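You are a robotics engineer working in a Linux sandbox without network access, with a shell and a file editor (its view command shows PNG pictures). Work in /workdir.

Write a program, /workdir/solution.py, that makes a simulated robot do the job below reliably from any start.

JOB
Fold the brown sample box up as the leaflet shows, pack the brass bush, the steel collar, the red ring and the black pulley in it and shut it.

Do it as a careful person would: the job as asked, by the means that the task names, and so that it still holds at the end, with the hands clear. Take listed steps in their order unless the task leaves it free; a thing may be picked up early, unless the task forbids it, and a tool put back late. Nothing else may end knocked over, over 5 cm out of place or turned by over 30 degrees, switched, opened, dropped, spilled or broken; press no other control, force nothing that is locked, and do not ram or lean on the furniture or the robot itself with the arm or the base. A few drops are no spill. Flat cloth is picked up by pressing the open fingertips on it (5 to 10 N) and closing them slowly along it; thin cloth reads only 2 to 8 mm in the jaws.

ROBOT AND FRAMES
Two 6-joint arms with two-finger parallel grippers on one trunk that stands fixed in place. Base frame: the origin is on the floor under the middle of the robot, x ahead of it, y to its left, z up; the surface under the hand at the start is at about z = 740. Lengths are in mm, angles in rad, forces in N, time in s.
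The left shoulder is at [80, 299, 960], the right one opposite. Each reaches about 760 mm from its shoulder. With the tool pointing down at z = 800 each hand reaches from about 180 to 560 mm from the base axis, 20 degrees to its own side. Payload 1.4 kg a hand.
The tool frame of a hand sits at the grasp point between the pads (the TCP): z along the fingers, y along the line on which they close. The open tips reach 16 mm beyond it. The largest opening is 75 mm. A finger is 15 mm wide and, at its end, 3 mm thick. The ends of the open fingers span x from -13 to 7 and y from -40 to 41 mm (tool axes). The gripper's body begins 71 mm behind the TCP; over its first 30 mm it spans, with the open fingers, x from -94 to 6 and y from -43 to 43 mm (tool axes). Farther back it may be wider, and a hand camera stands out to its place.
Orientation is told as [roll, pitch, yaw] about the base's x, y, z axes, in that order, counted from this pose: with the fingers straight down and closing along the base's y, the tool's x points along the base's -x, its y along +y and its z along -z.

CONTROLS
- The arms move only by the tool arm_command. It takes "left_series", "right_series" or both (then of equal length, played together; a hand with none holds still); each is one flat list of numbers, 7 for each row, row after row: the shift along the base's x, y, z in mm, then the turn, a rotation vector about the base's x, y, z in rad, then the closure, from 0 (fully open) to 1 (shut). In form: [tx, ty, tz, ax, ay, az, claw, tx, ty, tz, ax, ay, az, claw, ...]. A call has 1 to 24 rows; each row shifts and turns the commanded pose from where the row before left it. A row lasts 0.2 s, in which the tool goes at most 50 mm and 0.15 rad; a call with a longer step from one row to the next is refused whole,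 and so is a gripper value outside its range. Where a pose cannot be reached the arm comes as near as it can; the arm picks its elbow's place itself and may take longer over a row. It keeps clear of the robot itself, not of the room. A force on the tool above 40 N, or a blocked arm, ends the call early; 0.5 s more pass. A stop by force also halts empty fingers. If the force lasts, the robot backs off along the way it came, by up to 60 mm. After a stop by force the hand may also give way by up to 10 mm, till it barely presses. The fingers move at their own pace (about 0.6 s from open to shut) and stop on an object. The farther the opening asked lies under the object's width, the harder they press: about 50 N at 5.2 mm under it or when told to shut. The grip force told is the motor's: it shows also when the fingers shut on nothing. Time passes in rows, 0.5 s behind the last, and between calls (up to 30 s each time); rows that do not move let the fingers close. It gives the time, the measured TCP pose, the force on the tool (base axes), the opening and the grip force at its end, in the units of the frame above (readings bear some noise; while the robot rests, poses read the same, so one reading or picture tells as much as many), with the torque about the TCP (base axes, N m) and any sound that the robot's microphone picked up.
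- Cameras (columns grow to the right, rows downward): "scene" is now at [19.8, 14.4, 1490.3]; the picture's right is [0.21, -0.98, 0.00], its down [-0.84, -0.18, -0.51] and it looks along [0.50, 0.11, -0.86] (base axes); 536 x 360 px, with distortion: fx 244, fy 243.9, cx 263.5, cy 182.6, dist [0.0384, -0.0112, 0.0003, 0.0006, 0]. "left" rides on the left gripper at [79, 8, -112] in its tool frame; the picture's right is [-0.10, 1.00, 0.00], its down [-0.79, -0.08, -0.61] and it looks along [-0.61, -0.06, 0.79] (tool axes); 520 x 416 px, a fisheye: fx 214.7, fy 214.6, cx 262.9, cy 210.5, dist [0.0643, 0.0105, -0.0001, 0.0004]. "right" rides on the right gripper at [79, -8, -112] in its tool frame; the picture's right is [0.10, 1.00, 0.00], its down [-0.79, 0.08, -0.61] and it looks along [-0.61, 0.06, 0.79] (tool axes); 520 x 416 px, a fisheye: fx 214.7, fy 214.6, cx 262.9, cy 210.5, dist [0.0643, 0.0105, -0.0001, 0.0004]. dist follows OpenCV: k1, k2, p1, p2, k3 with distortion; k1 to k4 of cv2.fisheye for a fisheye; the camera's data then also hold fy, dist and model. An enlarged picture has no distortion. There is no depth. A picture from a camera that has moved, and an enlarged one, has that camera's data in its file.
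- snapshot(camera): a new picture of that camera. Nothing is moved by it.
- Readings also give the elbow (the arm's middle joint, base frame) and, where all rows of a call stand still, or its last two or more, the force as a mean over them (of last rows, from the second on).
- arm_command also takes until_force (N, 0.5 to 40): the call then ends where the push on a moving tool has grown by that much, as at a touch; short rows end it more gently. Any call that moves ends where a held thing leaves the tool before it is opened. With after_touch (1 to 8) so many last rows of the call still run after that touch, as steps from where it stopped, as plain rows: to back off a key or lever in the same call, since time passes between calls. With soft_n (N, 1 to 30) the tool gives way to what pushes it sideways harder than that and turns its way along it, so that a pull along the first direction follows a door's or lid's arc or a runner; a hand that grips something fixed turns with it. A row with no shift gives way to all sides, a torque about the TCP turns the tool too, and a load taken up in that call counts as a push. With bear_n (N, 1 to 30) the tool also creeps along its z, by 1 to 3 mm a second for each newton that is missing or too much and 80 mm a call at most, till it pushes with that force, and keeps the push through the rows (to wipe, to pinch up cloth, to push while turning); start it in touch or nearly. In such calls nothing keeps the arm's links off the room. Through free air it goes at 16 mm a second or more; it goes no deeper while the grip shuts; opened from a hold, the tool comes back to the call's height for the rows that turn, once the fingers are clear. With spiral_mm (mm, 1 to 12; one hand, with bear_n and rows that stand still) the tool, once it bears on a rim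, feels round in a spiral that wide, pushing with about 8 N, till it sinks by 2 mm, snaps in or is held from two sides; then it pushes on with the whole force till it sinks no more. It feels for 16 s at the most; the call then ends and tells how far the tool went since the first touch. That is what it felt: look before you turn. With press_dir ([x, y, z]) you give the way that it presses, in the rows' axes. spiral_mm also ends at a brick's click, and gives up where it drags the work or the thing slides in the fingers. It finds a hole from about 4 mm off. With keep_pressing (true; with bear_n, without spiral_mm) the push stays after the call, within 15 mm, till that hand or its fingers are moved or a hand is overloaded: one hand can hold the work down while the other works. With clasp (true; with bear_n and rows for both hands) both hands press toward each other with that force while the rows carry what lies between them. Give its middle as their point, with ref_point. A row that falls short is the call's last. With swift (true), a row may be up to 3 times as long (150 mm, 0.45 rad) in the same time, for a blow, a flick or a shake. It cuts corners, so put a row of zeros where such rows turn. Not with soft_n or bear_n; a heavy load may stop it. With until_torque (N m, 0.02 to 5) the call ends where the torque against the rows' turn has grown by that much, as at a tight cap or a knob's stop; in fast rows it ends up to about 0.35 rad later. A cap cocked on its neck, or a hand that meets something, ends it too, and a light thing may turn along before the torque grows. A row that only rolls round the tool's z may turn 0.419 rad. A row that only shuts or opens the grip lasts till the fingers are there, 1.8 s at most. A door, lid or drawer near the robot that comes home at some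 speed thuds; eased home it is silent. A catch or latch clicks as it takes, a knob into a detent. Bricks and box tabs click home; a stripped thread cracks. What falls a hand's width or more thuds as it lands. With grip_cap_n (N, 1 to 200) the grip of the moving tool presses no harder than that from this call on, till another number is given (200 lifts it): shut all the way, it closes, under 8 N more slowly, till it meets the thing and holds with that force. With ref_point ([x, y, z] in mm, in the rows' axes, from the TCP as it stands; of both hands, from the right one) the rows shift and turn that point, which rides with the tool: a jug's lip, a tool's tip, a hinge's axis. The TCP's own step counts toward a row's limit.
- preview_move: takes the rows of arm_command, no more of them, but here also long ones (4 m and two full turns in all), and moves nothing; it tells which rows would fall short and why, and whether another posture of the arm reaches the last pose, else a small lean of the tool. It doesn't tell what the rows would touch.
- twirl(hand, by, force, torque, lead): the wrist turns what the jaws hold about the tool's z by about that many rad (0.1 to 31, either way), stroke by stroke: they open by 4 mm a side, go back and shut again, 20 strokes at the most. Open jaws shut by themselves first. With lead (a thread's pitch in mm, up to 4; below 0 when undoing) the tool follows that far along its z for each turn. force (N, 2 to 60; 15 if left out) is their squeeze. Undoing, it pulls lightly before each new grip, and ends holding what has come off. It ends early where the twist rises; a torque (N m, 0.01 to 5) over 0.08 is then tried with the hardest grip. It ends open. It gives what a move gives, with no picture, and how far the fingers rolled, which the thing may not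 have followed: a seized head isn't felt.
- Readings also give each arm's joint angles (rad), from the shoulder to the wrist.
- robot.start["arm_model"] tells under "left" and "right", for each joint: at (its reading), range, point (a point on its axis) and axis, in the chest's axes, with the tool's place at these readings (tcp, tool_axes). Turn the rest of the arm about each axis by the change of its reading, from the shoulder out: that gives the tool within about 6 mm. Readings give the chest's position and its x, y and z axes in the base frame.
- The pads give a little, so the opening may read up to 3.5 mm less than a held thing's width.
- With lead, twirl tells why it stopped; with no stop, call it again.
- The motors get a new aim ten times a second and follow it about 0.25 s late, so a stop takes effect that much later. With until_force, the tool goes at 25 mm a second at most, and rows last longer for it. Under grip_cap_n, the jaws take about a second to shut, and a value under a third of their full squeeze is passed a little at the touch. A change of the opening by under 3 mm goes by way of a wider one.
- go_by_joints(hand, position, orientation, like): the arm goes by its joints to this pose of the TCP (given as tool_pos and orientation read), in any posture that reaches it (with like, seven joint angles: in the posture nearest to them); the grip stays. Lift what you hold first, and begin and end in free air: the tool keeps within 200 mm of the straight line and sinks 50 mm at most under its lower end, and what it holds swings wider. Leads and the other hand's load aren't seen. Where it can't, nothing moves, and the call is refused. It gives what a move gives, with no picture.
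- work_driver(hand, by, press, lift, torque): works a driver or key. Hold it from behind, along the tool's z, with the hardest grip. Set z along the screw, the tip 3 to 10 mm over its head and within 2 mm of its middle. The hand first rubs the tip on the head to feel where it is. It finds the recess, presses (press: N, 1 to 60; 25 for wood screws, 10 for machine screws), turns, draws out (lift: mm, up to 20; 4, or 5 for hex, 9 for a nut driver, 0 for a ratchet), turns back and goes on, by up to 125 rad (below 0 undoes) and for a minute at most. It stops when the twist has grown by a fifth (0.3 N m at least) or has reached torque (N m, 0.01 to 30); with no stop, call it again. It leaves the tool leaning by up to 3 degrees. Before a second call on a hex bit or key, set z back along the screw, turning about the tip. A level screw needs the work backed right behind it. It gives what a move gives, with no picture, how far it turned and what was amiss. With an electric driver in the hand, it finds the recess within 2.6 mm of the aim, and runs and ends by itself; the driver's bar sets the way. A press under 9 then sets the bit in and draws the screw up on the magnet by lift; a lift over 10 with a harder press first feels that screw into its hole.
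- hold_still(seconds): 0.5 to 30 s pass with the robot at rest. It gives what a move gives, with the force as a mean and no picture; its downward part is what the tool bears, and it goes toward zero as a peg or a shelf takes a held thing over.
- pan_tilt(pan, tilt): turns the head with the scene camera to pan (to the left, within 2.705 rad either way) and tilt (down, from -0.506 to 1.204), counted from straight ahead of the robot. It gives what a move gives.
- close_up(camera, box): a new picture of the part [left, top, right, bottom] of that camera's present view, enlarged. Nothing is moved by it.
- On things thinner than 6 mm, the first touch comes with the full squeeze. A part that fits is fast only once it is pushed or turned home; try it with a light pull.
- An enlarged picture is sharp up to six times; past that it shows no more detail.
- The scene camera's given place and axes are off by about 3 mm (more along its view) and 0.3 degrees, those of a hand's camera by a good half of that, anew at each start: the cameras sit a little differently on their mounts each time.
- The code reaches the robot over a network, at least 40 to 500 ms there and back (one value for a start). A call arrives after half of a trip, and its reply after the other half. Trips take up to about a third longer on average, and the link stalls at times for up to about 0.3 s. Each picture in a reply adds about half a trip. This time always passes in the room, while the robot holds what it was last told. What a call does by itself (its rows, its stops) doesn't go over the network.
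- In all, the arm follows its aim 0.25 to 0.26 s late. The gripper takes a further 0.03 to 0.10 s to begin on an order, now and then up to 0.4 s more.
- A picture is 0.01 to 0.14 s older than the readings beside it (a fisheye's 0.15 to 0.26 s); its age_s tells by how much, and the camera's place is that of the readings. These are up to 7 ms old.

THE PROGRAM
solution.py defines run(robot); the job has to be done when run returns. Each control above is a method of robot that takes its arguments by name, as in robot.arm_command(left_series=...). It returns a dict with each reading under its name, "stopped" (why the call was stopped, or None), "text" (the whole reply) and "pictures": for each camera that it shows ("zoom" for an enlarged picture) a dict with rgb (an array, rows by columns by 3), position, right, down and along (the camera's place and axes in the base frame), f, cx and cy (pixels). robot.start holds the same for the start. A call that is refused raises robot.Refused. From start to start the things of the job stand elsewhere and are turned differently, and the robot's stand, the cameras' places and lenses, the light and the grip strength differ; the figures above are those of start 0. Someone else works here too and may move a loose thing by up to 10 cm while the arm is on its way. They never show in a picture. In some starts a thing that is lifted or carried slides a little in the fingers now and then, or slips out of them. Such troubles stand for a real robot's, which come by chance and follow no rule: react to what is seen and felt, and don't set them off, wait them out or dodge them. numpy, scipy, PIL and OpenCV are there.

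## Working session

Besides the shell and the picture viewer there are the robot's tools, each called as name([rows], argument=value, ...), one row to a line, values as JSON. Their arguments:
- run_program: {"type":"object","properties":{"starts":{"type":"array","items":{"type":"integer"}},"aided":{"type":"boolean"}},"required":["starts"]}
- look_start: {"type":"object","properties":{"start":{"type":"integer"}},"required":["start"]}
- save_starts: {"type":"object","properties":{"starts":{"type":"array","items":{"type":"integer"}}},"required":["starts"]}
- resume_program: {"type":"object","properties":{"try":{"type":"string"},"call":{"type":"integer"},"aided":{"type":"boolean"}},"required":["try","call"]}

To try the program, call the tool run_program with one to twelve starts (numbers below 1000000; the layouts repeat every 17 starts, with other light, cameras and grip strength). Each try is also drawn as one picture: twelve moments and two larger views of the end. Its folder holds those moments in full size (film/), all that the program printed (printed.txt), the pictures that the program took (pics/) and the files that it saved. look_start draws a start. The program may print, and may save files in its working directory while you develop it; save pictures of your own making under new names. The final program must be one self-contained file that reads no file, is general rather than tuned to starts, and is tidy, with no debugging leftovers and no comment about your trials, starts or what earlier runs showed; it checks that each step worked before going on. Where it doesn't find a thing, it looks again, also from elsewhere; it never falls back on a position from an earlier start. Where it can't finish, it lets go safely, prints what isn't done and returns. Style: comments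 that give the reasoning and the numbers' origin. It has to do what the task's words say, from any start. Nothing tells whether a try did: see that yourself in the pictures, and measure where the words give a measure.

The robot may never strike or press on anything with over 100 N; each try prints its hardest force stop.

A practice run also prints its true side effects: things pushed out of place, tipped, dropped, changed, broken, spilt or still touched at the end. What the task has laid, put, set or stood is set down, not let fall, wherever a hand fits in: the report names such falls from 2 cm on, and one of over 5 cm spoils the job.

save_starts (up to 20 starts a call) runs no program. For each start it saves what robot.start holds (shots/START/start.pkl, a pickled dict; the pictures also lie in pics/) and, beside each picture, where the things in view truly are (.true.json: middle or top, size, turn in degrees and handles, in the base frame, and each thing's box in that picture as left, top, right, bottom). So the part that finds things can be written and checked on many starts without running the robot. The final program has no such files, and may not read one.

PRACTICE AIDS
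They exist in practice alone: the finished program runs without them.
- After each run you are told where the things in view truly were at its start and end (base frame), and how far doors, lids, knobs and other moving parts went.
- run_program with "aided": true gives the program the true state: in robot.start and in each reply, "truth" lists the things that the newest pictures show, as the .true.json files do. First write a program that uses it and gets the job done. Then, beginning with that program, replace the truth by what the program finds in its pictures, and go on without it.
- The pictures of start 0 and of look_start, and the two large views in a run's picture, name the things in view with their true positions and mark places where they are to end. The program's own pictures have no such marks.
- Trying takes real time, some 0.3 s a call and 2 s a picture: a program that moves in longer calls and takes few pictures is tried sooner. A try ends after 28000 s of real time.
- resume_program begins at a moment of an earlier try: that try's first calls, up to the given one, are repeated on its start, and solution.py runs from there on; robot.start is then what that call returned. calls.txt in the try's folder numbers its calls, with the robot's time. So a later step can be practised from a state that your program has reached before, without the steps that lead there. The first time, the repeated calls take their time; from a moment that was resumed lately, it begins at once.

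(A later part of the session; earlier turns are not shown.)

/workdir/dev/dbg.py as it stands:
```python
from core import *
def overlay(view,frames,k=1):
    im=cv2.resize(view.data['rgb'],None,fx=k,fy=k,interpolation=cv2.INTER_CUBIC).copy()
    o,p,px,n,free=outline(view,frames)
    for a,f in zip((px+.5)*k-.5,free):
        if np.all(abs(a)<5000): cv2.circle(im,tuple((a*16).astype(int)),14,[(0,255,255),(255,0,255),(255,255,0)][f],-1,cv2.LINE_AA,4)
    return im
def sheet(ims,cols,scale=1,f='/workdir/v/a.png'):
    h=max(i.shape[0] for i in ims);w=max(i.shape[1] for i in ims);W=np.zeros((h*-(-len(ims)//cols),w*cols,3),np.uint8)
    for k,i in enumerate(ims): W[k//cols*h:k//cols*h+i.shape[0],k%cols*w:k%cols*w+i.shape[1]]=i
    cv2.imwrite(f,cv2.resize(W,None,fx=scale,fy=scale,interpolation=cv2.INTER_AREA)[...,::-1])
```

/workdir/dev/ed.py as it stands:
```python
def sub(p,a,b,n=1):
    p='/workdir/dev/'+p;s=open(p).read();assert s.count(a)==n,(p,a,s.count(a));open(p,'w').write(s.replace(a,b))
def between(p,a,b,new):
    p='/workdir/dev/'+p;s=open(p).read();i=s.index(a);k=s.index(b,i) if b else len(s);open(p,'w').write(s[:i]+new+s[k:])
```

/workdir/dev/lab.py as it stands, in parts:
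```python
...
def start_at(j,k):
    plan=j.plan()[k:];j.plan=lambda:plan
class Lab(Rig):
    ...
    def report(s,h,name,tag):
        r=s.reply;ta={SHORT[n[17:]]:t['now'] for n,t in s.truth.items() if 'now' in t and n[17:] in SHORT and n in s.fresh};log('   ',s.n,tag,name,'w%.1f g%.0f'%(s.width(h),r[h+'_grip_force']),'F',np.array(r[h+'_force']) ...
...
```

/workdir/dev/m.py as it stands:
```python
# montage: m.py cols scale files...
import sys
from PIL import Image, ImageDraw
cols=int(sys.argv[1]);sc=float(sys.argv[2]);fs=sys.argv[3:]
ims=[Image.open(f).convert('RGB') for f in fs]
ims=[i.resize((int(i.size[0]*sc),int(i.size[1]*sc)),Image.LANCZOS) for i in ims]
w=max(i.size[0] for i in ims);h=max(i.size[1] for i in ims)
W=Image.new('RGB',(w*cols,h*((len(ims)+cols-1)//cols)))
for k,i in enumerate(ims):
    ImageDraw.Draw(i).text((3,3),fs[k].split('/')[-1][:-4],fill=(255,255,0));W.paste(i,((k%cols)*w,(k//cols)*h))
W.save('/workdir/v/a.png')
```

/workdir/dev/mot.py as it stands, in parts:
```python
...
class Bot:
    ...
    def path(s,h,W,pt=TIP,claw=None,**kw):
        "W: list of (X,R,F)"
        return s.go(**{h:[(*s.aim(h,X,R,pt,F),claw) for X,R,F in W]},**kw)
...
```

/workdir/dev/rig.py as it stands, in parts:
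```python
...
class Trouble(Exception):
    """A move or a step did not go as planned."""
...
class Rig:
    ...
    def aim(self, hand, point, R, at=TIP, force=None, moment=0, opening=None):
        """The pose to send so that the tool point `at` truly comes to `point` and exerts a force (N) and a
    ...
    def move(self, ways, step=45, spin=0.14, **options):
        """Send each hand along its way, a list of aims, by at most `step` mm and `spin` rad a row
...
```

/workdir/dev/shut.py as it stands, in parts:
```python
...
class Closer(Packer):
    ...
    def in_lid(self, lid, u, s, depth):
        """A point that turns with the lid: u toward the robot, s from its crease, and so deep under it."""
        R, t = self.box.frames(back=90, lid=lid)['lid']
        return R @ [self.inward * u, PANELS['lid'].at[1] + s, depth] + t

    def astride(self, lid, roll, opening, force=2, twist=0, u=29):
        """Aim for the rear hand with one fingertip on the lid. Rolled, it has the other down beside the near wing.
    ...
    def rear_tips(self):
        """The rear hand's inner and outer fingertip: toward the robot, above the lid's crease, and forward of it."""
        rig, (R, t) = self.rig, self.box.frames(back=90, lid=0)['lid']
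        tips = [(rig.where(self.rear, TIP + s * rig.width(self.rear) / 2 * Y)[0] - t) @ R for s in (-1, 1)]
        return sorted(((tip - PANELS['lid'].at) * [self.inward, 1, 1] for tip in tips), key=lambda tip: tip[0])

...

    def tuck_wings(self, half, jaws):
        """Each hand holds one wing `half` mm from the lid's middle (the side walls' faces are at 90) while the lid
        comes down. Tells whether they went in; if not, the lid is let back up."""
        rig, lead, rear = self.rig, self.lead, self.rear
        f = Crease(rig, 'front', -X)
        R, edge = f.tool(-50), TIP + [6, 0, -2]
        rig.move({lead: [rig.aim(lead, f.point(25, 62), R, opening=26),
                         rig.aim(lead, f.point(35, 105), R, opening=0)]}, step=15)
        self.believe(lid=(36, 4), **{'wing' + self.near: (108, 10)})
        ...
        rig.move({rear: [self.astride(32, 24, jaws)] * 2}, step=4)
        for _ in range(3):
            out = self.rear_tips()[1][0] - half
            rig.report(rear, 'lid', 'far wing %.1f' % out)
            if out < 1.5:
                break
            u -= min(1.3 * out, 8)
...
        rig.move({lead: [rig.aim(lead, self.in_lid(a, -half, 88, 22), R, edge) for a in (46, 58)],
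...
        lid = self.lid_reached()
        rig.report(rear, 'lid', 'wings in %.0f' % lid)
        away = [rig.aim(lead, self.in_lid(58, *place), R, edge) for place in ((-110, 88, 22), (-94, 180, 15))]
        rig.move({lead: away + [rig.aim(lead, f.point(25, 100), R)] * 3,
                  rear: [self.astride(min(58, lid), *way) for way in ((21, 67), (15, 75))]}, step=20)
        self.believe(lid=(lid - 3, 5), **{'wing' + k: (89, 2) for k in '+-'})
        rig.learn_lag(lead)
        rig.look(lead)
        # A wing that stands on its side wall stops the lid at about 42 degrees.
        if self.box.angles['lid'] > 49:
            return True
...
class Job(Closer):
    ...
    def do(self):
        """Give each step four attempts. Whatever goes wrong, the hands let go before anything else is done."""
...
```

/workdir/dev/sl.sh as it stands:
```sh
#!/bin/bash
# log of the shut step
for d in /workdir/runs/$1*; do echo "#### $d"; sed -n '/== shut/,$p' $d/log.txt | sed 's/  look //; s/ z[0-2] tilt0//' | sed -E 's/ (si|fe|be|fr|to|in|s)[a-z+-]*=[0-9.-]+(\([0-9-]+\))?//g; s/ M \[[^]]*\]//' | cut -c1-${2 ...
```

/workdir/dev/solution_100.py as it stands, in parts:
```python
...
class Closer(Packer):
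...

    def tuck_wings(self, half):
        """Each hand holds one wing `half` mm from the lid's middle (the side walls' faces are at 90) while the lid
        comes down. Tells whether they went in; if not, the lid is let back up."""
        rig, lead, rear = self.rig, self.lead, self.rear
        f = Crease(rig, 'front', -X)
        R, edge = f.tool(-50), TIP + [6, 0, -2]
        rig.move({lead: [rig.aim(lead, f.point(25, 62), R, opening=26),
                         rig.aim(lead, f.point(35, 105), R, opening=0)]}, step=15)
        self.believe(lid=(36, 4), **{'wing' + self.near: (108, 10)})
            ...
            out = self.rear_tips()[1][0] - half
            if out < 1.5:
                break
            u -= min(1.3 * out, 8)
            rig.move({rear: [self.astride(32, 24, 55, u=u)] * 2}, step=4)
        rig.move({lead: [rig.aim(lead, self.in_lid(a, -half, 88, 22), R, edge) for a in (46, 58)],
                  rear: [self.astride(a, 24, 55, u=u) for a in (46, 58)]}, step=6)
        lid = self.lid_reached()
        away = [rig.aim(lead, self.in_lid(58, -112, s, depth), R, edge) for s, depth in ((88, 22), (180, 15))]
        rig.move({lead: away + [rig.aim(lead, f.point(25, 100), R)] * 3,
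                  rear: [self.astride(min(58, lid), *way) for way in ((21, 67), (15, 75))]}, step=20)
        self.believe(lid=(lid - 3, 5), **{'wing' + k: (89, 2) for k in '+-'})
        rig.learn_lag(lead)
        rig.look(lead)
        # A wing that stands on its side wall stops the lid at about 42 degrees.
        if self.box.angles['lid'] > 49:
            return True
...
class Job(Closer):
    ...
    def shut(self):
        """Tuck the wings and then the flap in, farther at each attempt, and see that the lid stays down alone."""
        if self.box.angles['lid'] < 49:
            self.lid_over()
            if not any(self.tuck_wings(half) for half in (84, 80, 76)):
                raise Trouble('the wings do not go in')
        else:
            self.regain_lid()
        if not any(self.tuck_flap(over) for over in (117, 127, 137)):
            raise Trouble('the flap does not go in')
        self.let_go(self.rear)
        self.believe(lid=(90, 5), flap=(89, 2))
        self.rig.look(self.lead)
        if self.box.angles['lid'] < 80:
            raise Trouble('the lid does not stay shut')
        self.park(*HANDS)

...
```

resume_program(try="101_start260", call=645, aided=true)

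```text
start 260: the program ran to its end; ended at 1242 s after 39 calls; force stops 0; side effects: none; picture: runs/102_start260/film.png
truly, at the start (base frame, mm): brown sample box middle [451.0, -155.0, 741.0], turned -14.0 degrees; brass bush middle [575.0, 259.0, 750.0], turned 77.0 degrees; brown sample box inside top [452.0, -153.0, 743.0], turned -14.0 degrees; steel collar middle [345.0, -394.0, 748.0], turned -113.0 degrees; red ring middle [648.0, -283.0, 749.0], turned -94.0 degrees; black pulley middle [490.0, 239.0, 749.0], turned 95.0 degrees; brown sample box left front ear middle [314.0, -227.0, 741.0], turned to -0.0 degrees (shut 90.0, open 0.0); brown sample box left side middle [339.0, -127.0, 741.0], turned to 0.0 degrees (shut 90.0, open 0.0); brown sample box front wall middle [427.0, -253.0, 741.0], turned to -0.0 degrees (shut 90.0, open 0.0); brown sample box wall top middle [420.0, -279.0, 741.0], turned to -0.0 degrees (shut 90.0, open 0.0); brown sample box inner wall middle [414.0, -306.0, 741.0], turned to 0.0 degrees (shut 90.0, open 0.0); brown sample box left back ear middle [363.0, -30.0, 741.0], turned to 0.0 degrees (shut 90.0, open 0.0); brown sample box right front ear middle [539.0, -282.0, 741.0], turned to -0.0 degrees (shut 90.0, open 0.0); brown sample box back wall middle [476.0, -57.0, 741.0], turned to -0.0 degrees (shut 90.0, open 0.0); brown sample box right side middle [563.0, -183.0, 741.0], turned to 0.0 degrees (shut 90.0, open 0.0); brown sample box right back ear middle [587.0, -86.0, 741.0], turned to 0.0 degrees (shut 90.0, open 0.0)
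truly, at the end (base frame, mm): brown sample box middle [382.0, -2.0, 741.0], turned 2.0 degrees; brown sample box inside top [382.0, 0.0, 743.0], turned 2.0 degrees; brown sample box wall top middle [385.0, -76.0, 790.0], turned to 79.8 degrees (shut 90.0, open 0.0); brown sample box front wall middle [385.0, -79.0, 766.0], turned to 89.5 degrees (shut 90.0, open 0.0); brown sample box inner wall middle [384.0, -72.0, 767.0], turned to 99.2 degrees (shut 90.0, open 0.0); brown sample box left back ear middle [315.0, 69.0, 766.0], turned to 89.9 degrees (shut 90.0, open 0.0); brown sample box back wall middle [379.0, 74.0, 766.0], turned to 90.4 degrees (shut 90.0, open 0.0); brown sample box left side middle [290.0, -5.0, 766.0], turned to 89.5 degrees (shut 90.0, open 0.0); brown sample box left lid wing middle [294.0, -3.0, 768.0], turned to 87.8 degrees (shut 90.0, open 0.0); brown sample box lid middle [382.0, 3.0, 786.0], turned to 92.2 degrees (shut 90.0, open 0.0); brown sample box right side middle [474.0, 1.0, 766.0], turned to 89.5 degrees (shut 90.0, open 0.0)
truly, parts that move: brown sample box left front ear turns from 90 (shut) to 0 (open) degrees: -0 at the start, -1.3 to 139.8 on the way, 89.6 at the end; brown sample box left side turns from 90 (shut) to 0 (open) degrees: 0 at the start, 0 to 130.2 on the way, 89.5 at the end; brown sample box front wall turns from 90 (shut) to 0 (open) degrees: -0 at the start, -0.5 to 91.1 on the way, 89.5 at the end; brown sample box wall top turns from 90 (shut) to 0 (open) degrees: -0 at the start, -0.3 to 97.2 on the way, 79.8 at the end; brown sample box inner wall turns from 90 (shut) to 0 (open) degrees: 0 at the start, 0 to 108.7 on the way, 99.2 at the end; brown sample box left back ear turns from 90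 (shut) to 0 (open) degrees: 0 at the start, -1.1 to 135.4 on the way, 89.9 at the end; brown sample box right front ear turns from 90 (shut) to 0 (open) degrees: -0 at the start, -5.7 to 137.8 on the way, 89.6 at the end; brown sample box back wall turns from 90 (shut) to 0 (open) degrees: -0 at the start, -1.7 to 90.5 on the way, 90.4 at the end
The box is folded, packed and shut.
```

```bash
cd /workdir; dev/sl.sh 102
```

```text
#### /workdir/runs/102_start260
  !! 645 == shut
left 1.00 #647 t1169 box 387,-8,359 (true 382,0,1) ba=25(26) fl=79(80) w+=81(80) w-=81(79)
right 1.00 #649 t1173 box 385,-7,359 (true 382,0,1) ba=25(26) fl=80(80) w+=81(80) w-=81(79)
    652 pinched front w8.9 g51 F [-0.1 -0.8  2.8]
left 0.87 #658 t1192 box 389,-11,359 (true 382,-2,1) ba=90(91) li=23(22) fl=80(80) w+=81(80) w-=81(79)
    659 astride lid w54.6 g0 F [-0.9  2.2  0.9] ba=90.6 w-=80.5 fl=80.1 li=27.1
right 0.99 #664 t1204 box 386,-8,359 (true 383,-2,1) ba=90(90) li=33(32) fl=79(80) w+=81(80) w-=108(81)
    668 far wing -2.7 lid w48.8 g1 F [ 0.3 -0.2  0.2] ba=90.6 w-=88.5 fl=80.1 li=32.6 w+=98.8
    669 wings in 58 lid w48.7 g0 F [-3.2  3.9  2.5] ba=90.6 w-=87.4 fl=80.1 li=57.1 w+=92.5
right 0.99 #671 t1216 box 385,-11,1 (true 382,-2,2) ba=90(91) li=58(57) fl=79(80) w+=89(92) w-=89(86)
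right 1.00 #678 t1228 box 384,-10,1 (true 382,-2,2) ba=91(91) li=79(79) fl=92(97) w+=89(86) w-=89(87)
    681 pressed 90 lid w75.0 g0 F [2.2 0.5 8.6] ba=90.5 w-=87.8 fl=88.2 li=92.2
right 1.00 #683 t1237 box 383,-10,1 (true 382,-2,2) ba=91(91) li=86(92) fl=89(88) w+=89(86) w-=89(88)
END #684 t1242 box 383,-10,1 (true 382,-2,2) ba=91(90) li=86(92) fl=89(88) w+=89(86) w-=89(88)
```

```bash
cd /workdir; cat > /tmp/e.py <<'E'
from ed import *
f='shut.py'
sub(f,'''        rig.move({lead: [rig.aim(lead, self.in_lid(a, -half, 88, 22), R, edge) for a in (46, 58)],
                  rear: [self.astride(a, 24, jaws, u=u) for a in (46, 58)]}, step=6)
''','''        for a in (39, 46, 52, 58):
            rig.move({lead: [rig.aim(lead, self.in_lid(a, -half, 88, 22), R, edge)],
                      rear: [self.astride(a, 24, jaws, u=u)]}, step=6)
            rig.report(rear, 'lid', 'down %.1f' % (self.rear_tips()[1][0] - half))
''')
E
cd dev; PYTHONPATH=.:$PYTHONPATH python3 /tmp/e.py; cd ..; cat > solution.py <<'E'
import sys
sys.path.insert(0,'/workdir/dev')
from lab import *
from shut import *
@guarded
def run(g,j):
    Job.TUCKS=((84,55),(81,45),(78,41))
    start_at(j,7)
    j.do()
E
```

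```text
(no output)
```

resume_program(try="101_start260", call=645, aided=true)

```text
start 260: the program ran to its end; ended at 1271 s after 58 calls; force stops 0; side effects: none; picture: runs/103_start260/film.png
truly, at the start (base frame, mm): brown sample box middle [451.0, -155.0, 741.0], turned -14.0 degrees; brass bush middle [575.0, 259.0, 750.0], turned 77.0 degrees; brown sample box inside top [452.0, -153.0, 743.0], turned -14.0 degrees; steel collar middle [345.0, -394.0, 748.0], turned -113.0 degrees; red ring middle [648.0, -283.0, 749.0], turned -94.0 degrees; black pulley middle [490.0, 239.0, 749.0], turned 95.0 degrees; brown sample box left front ear middle [314.0, -227.0, 741.0], turned to -0.0 degrees (shut 90.0, open 0.0); brown sample box left side middle [339.0, -127.0, 741.0], turned to 0.0 degrees (shut 90.0, open 0.0); brown sample box front wall middle [427.0, -253.0, 741.0], turned to -0.0 degrees (shut 90.0, open 0.0); brown sample box wall top middle [420.0, -279.0, 741.0], turned to -0.0 degrees (shut 90.0, open 0.0); brown sample box inner wall middle [414.0, -306.0, 741.0], turned to 0.0 degrees (shut 90.0, open 0.0); brown sample box left back ear middle [363.0, -30.0, 741.0], turned to 0.0 degrees (shut 90.0, open 0.0); brown sample box right front ear middle [539.0, -282.0, 741.0], turned to -0.0 degrees (shut 90.0, open 0.0); brown sample box back wall middle [476.0, -57.0, 741.0], turned to -0.0 degrees (shut 90.0, open 0.0); brown sample box right side middle [563.0, -183.0, 741.0], turned to 0.0 degrees (shut 90.0, open 0.0); brown sample box right back ear middle [587.0, -86.0, 741.0], turned to 0.0 degrees (shut 90.0, open 0.0)
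truly, at the end (base frame, mm): brown sample box middle [387.0, -34.0, 741.0], turned 10.0 degrees; brown sample box wall top middle [400.0, -107.0, 790.0], turned to 79.5 degrees (shut 90.0, open 0.0); brown sample box front wall middle [401.0, -110.0, 766.0], turned to 89.5 degrees (shut 90.0, open 0.0); brown sample box inner wall middle [400.0, -103.0, 767.0], turned to 99.5 degrees (shut 90.0, open 0.0); brown sample box left side middle [297.0, -50.0, 766.0], turned to 89.5 degrees (shut 90.0, open 0.0); brown sample box left lid wing middle [301.0, -47.0, 768.0], turned to 87.8 degrees (shut 90.0, open 0.0); brown sample box lid middle [387.0, -30.0, 786.0], turned to 92.2 degrees (shut 90.0, open 0.0); brown sample box back wall middle [374.0, 41.0, 766.0], turned to 90.5 degrees (shut 90.0, open 0.0); brown sample box left back ear middle [311.0, 26.0, 766.0], turned to 90.0 degrees (shut 90.0, open 0.0); brown sample box right side middle [478.0, -18.0, 766.0], turned to 89.5 degrees (shut 90.0, open 0.0)
truly, parts that move: brown sample box left front ear turns from 90 (shut) to 0 (open) degrees: -0 at the start, -0 to 89.7 on the way, 89.6 at the end; brown sample box left side turns from 90 (shut) to 0 (open) degrees: 0 at the start, 0 to 89.5 on the way, 89.5 at the end; brown sample box front wall turns from 90 (shut) to 0 (open) degrees: -0 at the start, -0 to 89.8 on the way, 89.5 at the end; brown sample box wall top turns from 90 (shut) to 0 (open) degrees: -0 at the start, -0 to 80.2 on the way, 79.5 at the end; brown sample box inner wall turns from 90 (shut) to 0 (open) degrees: 0 at the start, 0 to 100.5 on the way, 99.5 at the end; brown sample box left back ear turns from 90 (shut) to 0 (open) degrees: 0 at the start, 0 to 90.1 on the way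, 90 at the end; brown sample box right front ear turns from 90 (shut) to 0 (open) degrees: -0 at the start, -0 to -0 on the way, -0 at the end; brown sample box back wall turns from 90 (shut) to 0 (open) degrees: -0 at the start, -0 to 90.5 on the way, 90.5 at the end
The box is folded, packed and shut.
```

```bash
cd /workdir; dev/sl.sh 103 | sed -n '6,40p'; sed -i 's/((84,55),/((84,45),/' solution.py
```

```text
left 0.91 #658 t1192 box 391,-13,0 (true 383,-2,1) ba=89(91) li=24(23) fl=80(80) w+=81(80) w-=80(79)
    659 astride lid w54.6 g0 F [-1.2  1.7  0.4] ba=90.6 w-=83.0 fl=80.1 li=28.0
right 0.99 #664 t1204 box 386,-8,360 (true 383,-3,1) ba=90(90) li=35(33) fl=79(80) w+=81(80) w-=108(83)
    668 far wing 1.2 lid w54.6 g1 F [0.  0.3 0.4] ba=90.5 w-=79.8 fl=80.1 li=32.5 w+=96.5
    669 down 1.3 lid w54.5 g0 F [-2.3  2.2  3.1] ba=90.6 w-=79.8 fl=80.1 li=37.4 w+=108.5
    670 down -0.0 lid w54.6 g0 F [-4.3  3.5  3.6] ba=90.3 w-=79.7 fl=80.1 li=41.5 w+=105.4
    671 down -3.9 lid w55.0 g1 F [-4.1  4.4  5.2] ba=89.7 w-=79.5 fl=80.1 li=41.7 w+=105.2
    672 down -8.3 lid w55.3 g4 F [-6.3  6.   9.5] ba=89.5 w-=79.2 fl=80.1 li=41.8 w+=109.4
    672 wings in 52 lid w55.3 g4 F [-6.3  6.   9.5] ba=89.5 w-=79.2 fl=80.1 li=41.8 w+=109.4
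right 0.94 #674 t1219 box 388,-24,6 (true 387,-33,7) ba=92(90) li=38(39) fl=83(80) w+=89(80) w-=82(79)
right 0.65 #678 t1226 box 388,-24,6 (true 387,-33,7) ba=92(86) li=36(31) fl=83(80) w+=89(80) w-=108(79)
scene 1.00 #679 t1226 box 392,-39,7 (true 387,-33,7) ba=86(86) li=33(31) fl=83(80) w+=90(80) w-=106(79)
right 0.95 #680 t1226 box 388,-38,6 (true 387,-33,7) ba=87(86) li=30(31) fl=79(80) w+=82(80) w-=106(79)
    684 far wing -0.7 lid w45.1 g1 F [-3.1  2.6  1. ] ba=89.9 w-=91.0 fl=80.1 li=31.2 w+=103.6
    685 down -0.7 lid w45.2 g1 F [-1.4  1.9  1. ] ba=90.5 w-=90.8 fl=80.1 li=37.0 w+=105.7
    686 down -0.8 lid w45.2 g1 F [-1.4  3.   1.5] ba=90.7 w-=90.8 fl=80.1 li=44.0 w+=108.3
    687 down -1.2 lid w45.4 g1 F [-4.4  3.8  3.3] ba=90.7 w-=90.8 fl=80.1 li=50.1 w+=109.3
    688 down -1.6 lid w45.4 g2 F [-3.3  4.1  2.3] ba=90.5 w-=91.2 fl=80.1 li=55.7 w+=112.2
    688 wings in 57 lid w45.4 g2 F [-3.3  4.1  2.3] ba=90.5 w-=91.2 fl=80.1 li=55.7 w+=112.2
right 1.00 #690 t1244 box 389,-43,9 (true 388,-34,10) ba=88(90) li=60(56) fl=78(80) w+=89(86) w-=88(86)
right 1.00 #697 t1257 box 388,-42,9 (true 387,-34,10) ba=89(90) li=81(78) fl=92(97) w+=89(86) w-=88(87)
    700 pressed 90 lid w75.0 g0 F [0.3 2.2 9.2] ba=90.5 w-=87.8 fl=88.2 li=92.2
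right 1.00 #702 t1266 box 387,-43,9 (true 387,-34,10) ba=89(90) li=87(92) fl=89(88) w+=89(86) w-=88(88)
END #703 t1271 box 387,-43,9 (true 387,-34,10) ba=89(90) li=87(92) fl=89(88) w+=89(86) w-=88(88)
```

resume_program(try="101_start260", call=645, aided=true)

```text
start 260: the program ran to its end; ended at 1244 s after 42 calls; force stops 0; side effects: none; picture: runs/104_start260/film.png
truly, at the start (base frame, mm): brown sample box middle [451.0, -155.0, 741.0], turned -14.0 degrees; brass bush middle [575.0, 259.0, 750.0], turned 77.0 degrees; brown sample box inside top [452.0, -153.0, 743.0], turned -14.0 degrees; steel collar middle [345.0, -394.0, 748.0], turned -113.0 degrees; red ring middle [648.0, -283.0, 749.0], turned -94.0 degrees; black pulley middle [490.0, 239.0, 749.0], turned 95.0 degrees; brown sample box left front ear middle [314.0, -227.0, 741.0], turned to -0.0 degrees (shut 90.0, open 0.0); brown sample box left side middle [339.0, -127.0, 741.0], turned to 0.0 degrees (shut 90.0, open 0.0); brown sample box front wall middle [427.0, -253.0, 741.0], turned to -0.0 degrees (shut 90.0, open 0.0); brown sample box wall top middle [420.0, -279.0, 741.0], turned to -0.0 degrees (shut 90.0, open 0.0); brown sample box inner wall middle [414.0, -306.0, 741.0], turned to 0.0 degrees (shut 90.0, open 0.0); brown sample box left back ear middle [363.0, -30.0, 741.0], turned to 0.0 degrees (shut 90.0, open 0.0); brown sample box right front ear middle [539.0, -282.0, 741.0], turned to -0.0 degrees (shut 90.0, open 0.0); brown sample box back wall middle [476.0, -57.0, 741.0], turned to -0.0 degrees (shut 90.0, open 0.0); brown sample box right side middle [563.0, -183.0, 741.0], turned to 0.0 degrees (shut 90.0, open 0.0); brown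 sample box right back ear middle [587.0, -86.0, 741.0], turned to 0.0 degrees (shut 90.0, open 0.0)
truly, at the end (base frame, mm): brown sample box middle [383.0, -4.0, 741.0], turned 3.0 degrees; brown sample box inside top [383.0, -2.0, 743.0], turned 3.0 degrees; brown sample box wall top middle [388.0, -77.0, 790.0], turned to 79.8 degrees (shut 90.0, open 0.0); brown sample box front wall middle [388.0, -81.0, 766.0], turned to 89.5 degrees (shut 90.0, open 0.0); brown sample box inner wall middle [388.0, -74.0, 767.0], turned to 99.3 degrees (shut 90.0, open 0.0); brown sample box left back ear middle [314.0, 65.0, 766.0], turned to 89.9 degrees (shut 90.0, open 0.0); brown sample box back wall middle [379.0, 72.0, 766.0], turned to 90.4 degrees (shut 90.0, open 0.0); brown sample box left side middle [292.0, -10.0, 766.0], turned to 89.5 degrees (shut 90.0, open 0.0); brown sample box left lid wing middle [296.0, -7.0, 768.0], turned to 87.8 degrees (shut 90.0, open 0.0); brown sample box lid middle [383.0, 1.0, 786.0], turned to 92.2 degrees (shut 90.0, open 0.0); brown sample box right lid wing middle [471.0, 4.0, 768.0], turned to 87.8 degrees (shut 90.0, open 0.0); brown sample box right side middle [475.0, 1.0, 766.0], turned to 89.5 degrees (shut 90.0, open 0.0)
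truly, parts that move: brown sample box left front ear turns from 90 (shut) to 0 (open) degrees: -0 at the start, -0 to 89.7 on the way, 89.6 at the end; brown sample box left side turns from 90 (shut) to 0 (open) degrees: 0 at the start, 0 to 89.5 on the way, 89.5 at the end; brown sample box front wall turns from 90 (shut) to 0 (open) degrees: -0 at the start, -0 to 89.6 on the way, 89.5 at the end; brown sample box wall top turns from 90 (shut) to 0 (open) degrees: -0 at the start, -0 to 80.3 on the way, 79.8 at the end; brown sample box inner wall turns from 90 (shut) to 0 (open) degrees: 0 at the start, 0 to 100.2 on the way, 99.3 at the end; brown sample box left back ear turns from 90 (shut) to 0 (open) degrees: 0 at the start, 0 to 90 on the way, 89.9 at the end; brown sample box right front ear turns from 90 (shut) to 0 (open) degrees: -0 at the start, -0 to -0 on the way, -0 at the end; brown sample box back wall turns from 90 (shut) to 0 (open) degrees: -0 at the start, -0 to 90.5 on the way, 90.4 at the end
The box is folded, packed and shut.
```

```bash
cd /workdir; dev/sl.sh 104 | sed -n '6,40p'
```

```text
left 0.90 #658 t1192 box 391,-11,1 (true 382,-2,1) ba=89(90) li=24(23) fl=80(80) w+=81(80) w-=81(79)
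    659 astride lid w54.7 g0 F [-1.3  2.   0.8] ba=90.5 w-=83.2 fl=80.1 li=27.9
right 0.98 #664 t1204 box 387,-8,1 (true 384,-3,2) ba=90(90) li=33(32) fl=78(80) w+=81(80) w-=108(81)
    668 far wing -6.0 lid w44.9 g1 F [-0.2 -0.3 -0.3] ba=90.5 w-=97.0 fl=80.1 li=32.6 w+=96.8
    669 down -4.8 lid w44.9 g2 F [-3.   3.1  0.8] ba=90.5 w-=96.7 fl=80.1 li=37.4 w+=104.1
    670 down -5.2 lid w44.9 g1 F [-3.5  3.3  2.6] ba=90.5 w-=96.5 fl=80.1 li=44.7 w+=102.6
    671 down -5.2 lid w44.9 g2 F [-1.5  2.6  1.8] ba=90.5 w-=96.3 fl=80.1 li=50.9 w+=101.7
    672 down -4.8 lid w44.9 g1 F [-3.5  3.8  2.5] ba=90.4 w-=96.3 fl=80.1 li=57.2 w+=99.0
    672 wings in 58 lid w44.9 g1 F [-3.5  3.8  2.5] ba=90.4 w-=96.3 fl=80.1 li=57.2 w+=99.0
right 1.00 #674 t1218 box 386,-13,2 (true 383,-4,3) ba=90(90) li=57(56) fl=78(80) w+=89(86) w-=89(86)
right 1.00 #681 t1230 box 385,-12,2 (true 383,-4,3) ba=90(90) li=80(79) fl=92(97) w+=89(87) w-=89(87)
    684 pressed 91 lid w75.0 g0 F [1.8 0.  7.8] ba=90.5 w-=87.8 fl=88.2 li=92.2 w+=87.8
right 1.00 #686 t1239 box 385,-12,2 (true 383,-4,3) ba=91(90) li=86(92) fl=89(88) w+=89(88) w-=89(88)
END #687 t1244 box 385,-12,2 (true 383,-4,3) ba=91(90) li=86(92) fl=89(88) w+=89(88) w-=89(88)
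```

```bash
cd /workdir; cp dev/shut_100.bak dev/shut.py; cat > /tmp/e.py <<'E'
from ed import *
f='shut.py'
sub(f,"def tuck_wings(self, half):","def tuck_wings(self, half, jaws):")
sub(f,'''        rig.move({lead: [rig.aim(lead, self.in_lid(a, -half, 88, 22), R, edge) for a in (46, 58)],
                  rear: [self.astride(a, 24, 55, u=u) for a in (46, 58)]}, step=6)
''','''        # Part of that only slides the box along. Narrowing the jaws bends the wing in against the tip on the lid,
        # by 2 degrees a mm, whatever the arm's error.
        rig.move({rear: [self.astride(32, 24, jaws, u=u)] * 2}, step=4)
        rig.report(rear, 'lid', 'squeezed')
        rig.move({lead: [rig.aim(lead, self.in_lid(a, -half, 88, 22), R, edge) for a in (46, 58)],
                  rear: [self.astride(a, 24, jaws, u=u) for a in (46, 58)]}, step=6)
''')
sub(f,"away = [rig.aim(lead, self.in_lid(58, -112, s, depth), R, edge) for s, depth in ((88, 22), (180, 15))]","away = [rig.aim(lead, self.in_lid(58, *place), R, edge) for place in ((-110, 88, 22), (-94, 180, 15))]")
sub(f,"self.tuck_wings(half) for half in (84, 80, 76))","self.tuck_wings(half, jaws) for half, jaws in ((84, 47), (81, 43), (78, 39)))")
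E
cd dev; PYTHONPATH=.:$PYTHONPATH python3 /tmp/e.py; cd ..; cat > solution.py <<'E'
import sys
sys.path.insert(0,'/workdir/dev')
from lab import *
from shut import *
@guarded
def run(g,j):
    real=j.tuck_flap
    def once(over):
        j.tuck_flap=real;del j.__dict__['tuck_flap']
        raise Trouble('forced')
    n=[0];orig=Job.tuck_flap
    def tf(s,over):
        n[0]+=1
        if n[0]==1: raise Trouble('forced')
        return orig(s,over)
    Job.tuck_flap=tf
    start_at(j,7)
    j.do()
E
```

```text
(no output)
```

resume_program(try="101_start260", call=645, aided=true)

```text
start 260: the program ran to its end; ended at 1340 s after 88 calls; force stops 0; side effects: none; picture: runs/105_start260/film.png
truly, at the start (base frame, mm): brown sample box middle [451.0, -155.0, 741.0], turned -14.0 degrees; brass bush middle [575.0, 259.0, 750.0], turned 77.0 degrees; brown sample box inside top [452.0, -153.0, 743.0], turned -14.0 degrees; steel collar middle [345.0, -394.0, 748.0], turned -113.0 degrees; red ring middle [648.0, -283.0, 749.0], turned -94.0 degrees; black pulley middle [490.0, 239.0, 749.0], turned 95.0 degrees; brown sample box left front ear middle [314.0, -227.0, 741.0], turned to -0.0 degrees (shut 90.0, open 0.0); brown sample box left side middle [339.0, -127.0, 741.0], turned to 0.0 degrees (shut 90.0, open 0.0); brown sample box front wall middle [427.0, -253.0, 741.0], turned to -0.0 degrees (shut 90.0, open 0.0); brown sample box wall top middle [420.0, -279.0, 741.0], turned to -0.0 degrees (shut 90.0, open 0.0); brown sample box inner wall middle [414.0, -306.0, 741.0], turned to 0.0 degrees (shut 90.0, open 0.0); brown sample box left back ear middle [363.0, -30.0, 741.0], turned to 0.0 degrees (shut 90.0, open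 0.0); brown sample box right front ear middle [539.0, -282.0, 741.0], turned to -0.0 degrees (shut 90.0, open 0.0); brown sample box back wall middle [476.0, -57.0, 741.0], turned to -0.0 degrees (shut 90.0, open 0.0); brown sample box right side middle [563.0, -183.0, 741.0], turned to 0.0 degrees (shut 90.0, open 0.0); brown sample box right back ear middle [587.0, -86.0, 741.0], turned to 0.0 degrees (shut 90.0, open 0.0)
truly, at the end (base frame, mm): brown sample box middle [399.0, 6.0, 741.0], turned 0.0 degrees; brass bush middle [364.0, 38.0, 753.0], turned -9.0 degrees; brown sample box inside top [399.0, 8.0, 743.0], turned 0.0 degrees; steel collar middle [432.0, -27.0, 751.0], turned 23.0 degrees; red ring middle [366.0, -26.0, 752.0], turned -12.0 degrees; black pulley middle [430.0, 34.0, 752.0], turned 11.0 degrees; brown sample box left back ear middle [334.0, 80.0, 766.0], turned to 88.7 degrees (shut 90.0, open 0.0); brown sample box wall top middle [398.0, -68.0, 790.0], turned to 79.7 degrees (shut 90.0, open 0.0); brown sample box lid flap middle [399.0, -32.0, 888.0], turned to 35.5 degrees (shut 90.0, open 0.0); brown sample box front wall middle [398.0, -71.0, 766.0], turned to 89.5 degrees (shut 90.0, open 0.0); brown sample box back wall middle [399.0, 88.0, 765.0], turned to 78.2 degrees (shut 90.0, open 0.0); brown sample box inner wall middle [398.0, -64.0, 767.0], turned to 99.3 degrees (shut 90.0, open 0.0); brown sample box left lid wing middle [311.0, 26.0, 826.0], turned to 85.6 degrees (shut 90.0, open 0.0); brown sample box lid middle [399.0, 40.0, 837.0], turned to 59.0 degrees (shut 90.0, open 0.0); brown sample box right back ear middle [464.0, 79.0, 766.0], turned to 88.7 degrees (shut 90.0, open 0.0); brown sample box left side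 middle [307.0, 7.0, 766.0], turned to 89.0 degrees (shut 90.0, open 0.0)
truly, parts that move: brown sample box left front ear turns from 90 (shut) to 0 (open) degrees: -0 at the start, -0 to 89.7 on the way, 89.6 at the end; brown sample box left side turns from 90 (shut) to 0 (open) degrees: 0 at the start, 0 to 89 on the way, 89 at the end; brown sample box front wall turns from 90 (shut) to 0 (open) degrees: -0 at the start, -0 to 89.8 on the way, 89.5 at the end; brown sample box wall top turns from 90 (shut) to 0 (open) degrees: -0 at the start, -0 to 80.4 on the way, 79.7 at the end; brown sample box inner wall turns from 90 (shut) to 0 (open) degrees: 0 at the start, 0 to 100.6 on the way, 99.3 at the end; brown sample box left back ear turns from 90 (shut) to 0 (open) degrees: 0 at the start, 0 to 90 on the way, 88.7 at the end; brown sample box right front ear turns from 90 (shut) to 0 (open) degrees: -0 at the start, -0 to -0 on the way, -0 at the end; brown sample box back wall turns from 90 (shut) to 0 (open) degrees: -0 at the start, -0 to 90.5 on the way, 78.2 at the end
The box is folded, packed and shut.
```

```bash
cd /workdir; dev/sl.sh 105 | sed -n '8,70p' | awk '!/^(scene|left|right)/ || NR%1==0' | cut -c1-130
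```

```text
right 0.98 #664 t1204 box 387,-10,0 (true 384,-4,2) ba=90(90) li=33(31) fl=79(80) w+=81(80) w-=108(81)
    667 far wing 0.5 lid w54.7 g0 F [-1.3  2.1  1. ] ba=90.5 w-=80.8 fl=80.1 li=31.3 w+=96.5
    668 squeezed lid w46.9 g0 F [-1.2 -0.3  0.4] ba=90.5 w-=92.6 fl=80.1 li=31.8 w+=96.6
    669 wings in 57 lid w46.9 g1 F [-2.9  3.3  3.8] ba=90.5 w-=92.5 fl=80.1 li=56.2 w+=103.0
right 0.98 #671 t1216 box 387,-13,2 (true 384,-5,3) ba=90(90) li=57(56) fl=79(80) w+=89(86) w-=88(86)
  ?? 671 forced
  !! 671 TROUBLE Trouble('forced') @ shut:264 <genexpr>:264 tf:14
scene 0.80 #682 t1232 box 402,-4,355 (true 396,-1,357) ba=99(42) li=76(25) fl=80(80) w+=89(80) w-=88(80)
left 0.83 #682 t1232 box 397,6,355 (true 396,-1,357) ba=100(42) li=78(25) fl=78(80) w+=89(80) w-=88(80)
right 0.75 #682 t1232 box 397,6,355 (true 396,-1,357) ba=100(42) li=78(25) fl=78(80) w+=89(80) w-=88(80)
scene 0.99 #682 t1232 box 401,-9,356 (true 396,-1,357) ba=46(42) li=22(25) fl=78(80) w+=88(80) w-=88(80)
left 0.98 #682 t1232 box 402,-10,355 (true 396,-1,357) ba=43(42) li=25(25) fl=79(80) w+=87(80) w-=87(80)
right 0.98 #682 t1232 box 401,-10,355 (true 396,-1,357) ba=43(42) li=25(25) fl=79(80) w+=85(80) w-=87(80)
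scene 1.00 #682 t1232 box 401,-9,356 (true 396,-1,357) ba=45(42) li=23(25) fl=78(80) w+=88(80) w-=88(80)
left 0.98 #682 t1232 box 402,-10,355 (true 396,-1,357) ba=43(42) li=25(25) fl=79(80) w+=87(80) w-=87(80)
right 0.98 #682 t1232 box 401,-10,355 (true 396,-1,357) ba=43(42) li=26(25) fl=79(80) w+=85(80) w-=87(80)
scene 0.75 #682 t1232 box 387,-13,2 (true 396,-1,357) ba=88(42) li=60(25) fl=80(80) w+=89(80) w-=88(80)
left 0.75 #682 t1232 box 387,-13,2 (true 396,-1,357) ba=88(42) li=60(25) fl=80(80) w+=89(80) w-=88(80)
right 0.84 #682 t1232 box 394,-17,356 (true 396,-1,357) ba=90(42) li=60(25) fl=80(80) w+=89(80) w-=89(80)
scene 0.79 #682 t1232 box 387,-13,2 (true 396,-1,357) ba=90(42) li=90(25) fl=89(80) w+=89(80) w-=88(80)
left 0.81 #682 t1232 box 397,8,355 (true 396,-1,357) ba=88(42) li=88(25) fl=89(80) w+=89(80) w-=88(80)
right 0.75 #682 t1232 box 397,8,355 (true 396,-1,357) ba=88(42) li=88(25) fl=89(80) w+=89(80) w-=88(80)
  !! 682 == shut
left 0.99 #684 t1246 box 400,-9,355 (true 396,-1,357) ba=43(42) li=25(25) fl=79(80) w+=85(80) w-=87(80)
right 0.95 #686 t1250 box 398,-8,355 (true 396,-1,357) ba=43(44) li=25(25) fl=80(80) w+=83(80) w-=85(80)
    689 pinched front w8.6 g50 F [ 0.5 -1.1  1. ]
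left 0.90 #695 t1269 box 403,-11,356 (true 396,-2,357) ba=78(78) li=41(41) fl=81(80) w+=83(80) w-=81(80)
    696 astride lid w55.0 g0 F [ 1.  -0.6  0.6] ba=80.1 w-=79.7 fl=80.0 li=42.0
right 0.87 #701 t1280 box 400,-9,356 (true 396,-1,357) ba=79(82) li=37(44) fl=78(80) w+=86(80) w-=108(80)
    704 far wing 2.4 lid w55.0 g0 F [-0.5  1.6  0.3] ba=83.3 w-=79.7 fl=80.0 li=44.0 w+=96.9
    705 far wing 2.4 lid w55.1 g1 F [-0.2  0.4 -0.5] ba=83.3 w-=79.8 fl=80.0 li=44.1 w+=97.0
    706 far wing 1.3 lid w55.0 g0 F [-1.8  2.2  0.9] ba=83.3 w-=79.8 fl=80.0 li=44.1 w+=97.0
    707 squeezed lid w47.0 g1 F [-2.2  0.7 -0.1] ba=83.3 w-=91.2 fl=80.0 li=44.5 w+=97.8
    708 wings in 61 lid w47.0 g1 F [-3.2  2.1  2.4] ba=90.5 w-=91.2 fl=80.0 li=61.8 w+=88.8
right 0.88 #710 t1296 box 400,-13,356 (true 397,-1,357) ba=78(90) li=54(59) fl=59(80) w+=89(86) w-=89(86)
right 1.00 #717 t1308 box 400,-11,356 (true 397,0,358) ba=82(86) li=83(78) fl=92(86) w+=89(87) w-=89(87)
    718 pressed 71 lid w75.0 g0 F [-5.   5.5 15. ] ba=85.8 w-=87.0 fl=85.9 li=77.9 w+=87.0
right 0.86 #720 t1313 box 399,-11,357 (true 397,0,358) ba=82(84) li=56(70) fl=78(81) w+=89(87) w-=90(87)
right 1.00 #727 t1326 box 401,-3,358 (true 399,6,0) ba=91(90) li=81(81) fl=93(64) w+=89(87) w-=83(87)
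    730 pressed 86 lid w75.0 g0 F [-1.9 -0.3 11.9] ba=90.5 w-=87.6 fl=11.9 li=87.6 w+=87.6
right 0.95 #732 t1335 box 401,-5,358 (true 399,6,0) ba=91(86) li=90(77) fl=89(35) w+=88(87) w-=83(87)
END #733 t1340 box 401,-5,358 (true 399,6,0) ba=91(78) li=90(59) fl=89(36) w+=88(87) w-=83(86)
```

```bash
cd /workdir; cp solution.py dev/drv_forced.py; cp dev/solution_100.py solution.py; diff dev/shut.py dev/shut_100.bak; ls runs | tail -4; R=runs/105_start260; python3 dev/m.py 4 0.72 $R/ov701.png $R/ov710.png $R/ov717.png $R/ov720.png $R/ov727.png $R/ov732.png runs/104_start260/ov681.png runs/104_start260/ov686.png
```

```text
71c71
<     def tuck_wings(self, half, jaws):
---
>     def tuck_wings(self, half):
96,99d95
<         # Part of that only slides the box along. Narrowing the jaws bends the wing in against the tip on the lid,
<         # by 2 degrees a mm, whatever the arm's error.
<         rig.move({rear: [self.astride(32, 24, jaws, u=u)] * 2}, step=4)
<         rig.report(rear, 'lid', 'squeezed')
101c97
<                   rear: [self.astride(a, 24, jaws, u=u) for a in (46, 58)]}, step=6)
---
>                   rear: [self.astride(a, 24, 55, u=u) for a in (46, 58)]}, step=6)
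104c100
<         away = [rig.aim(lead, self.in_lid(58, *place), R, edge) for place in ((-110, 88, 22), (-94, 180, 15))]
---
>         away = [rig.aim(lead, self.in_lid(58, -112, s, depth), R, edge) for s, depth in ((88, 22), (180, 15))]
260c256
<             if not any(self.tuck_wings(half, jaws) for half, jaws in ((84, 47), (81, 43), (78, 39))):
---
>             if not any(self.tuck_wings(half) for half in (84, 80, 76)):
102_start260
103_start260
104_start260
105_start260
```

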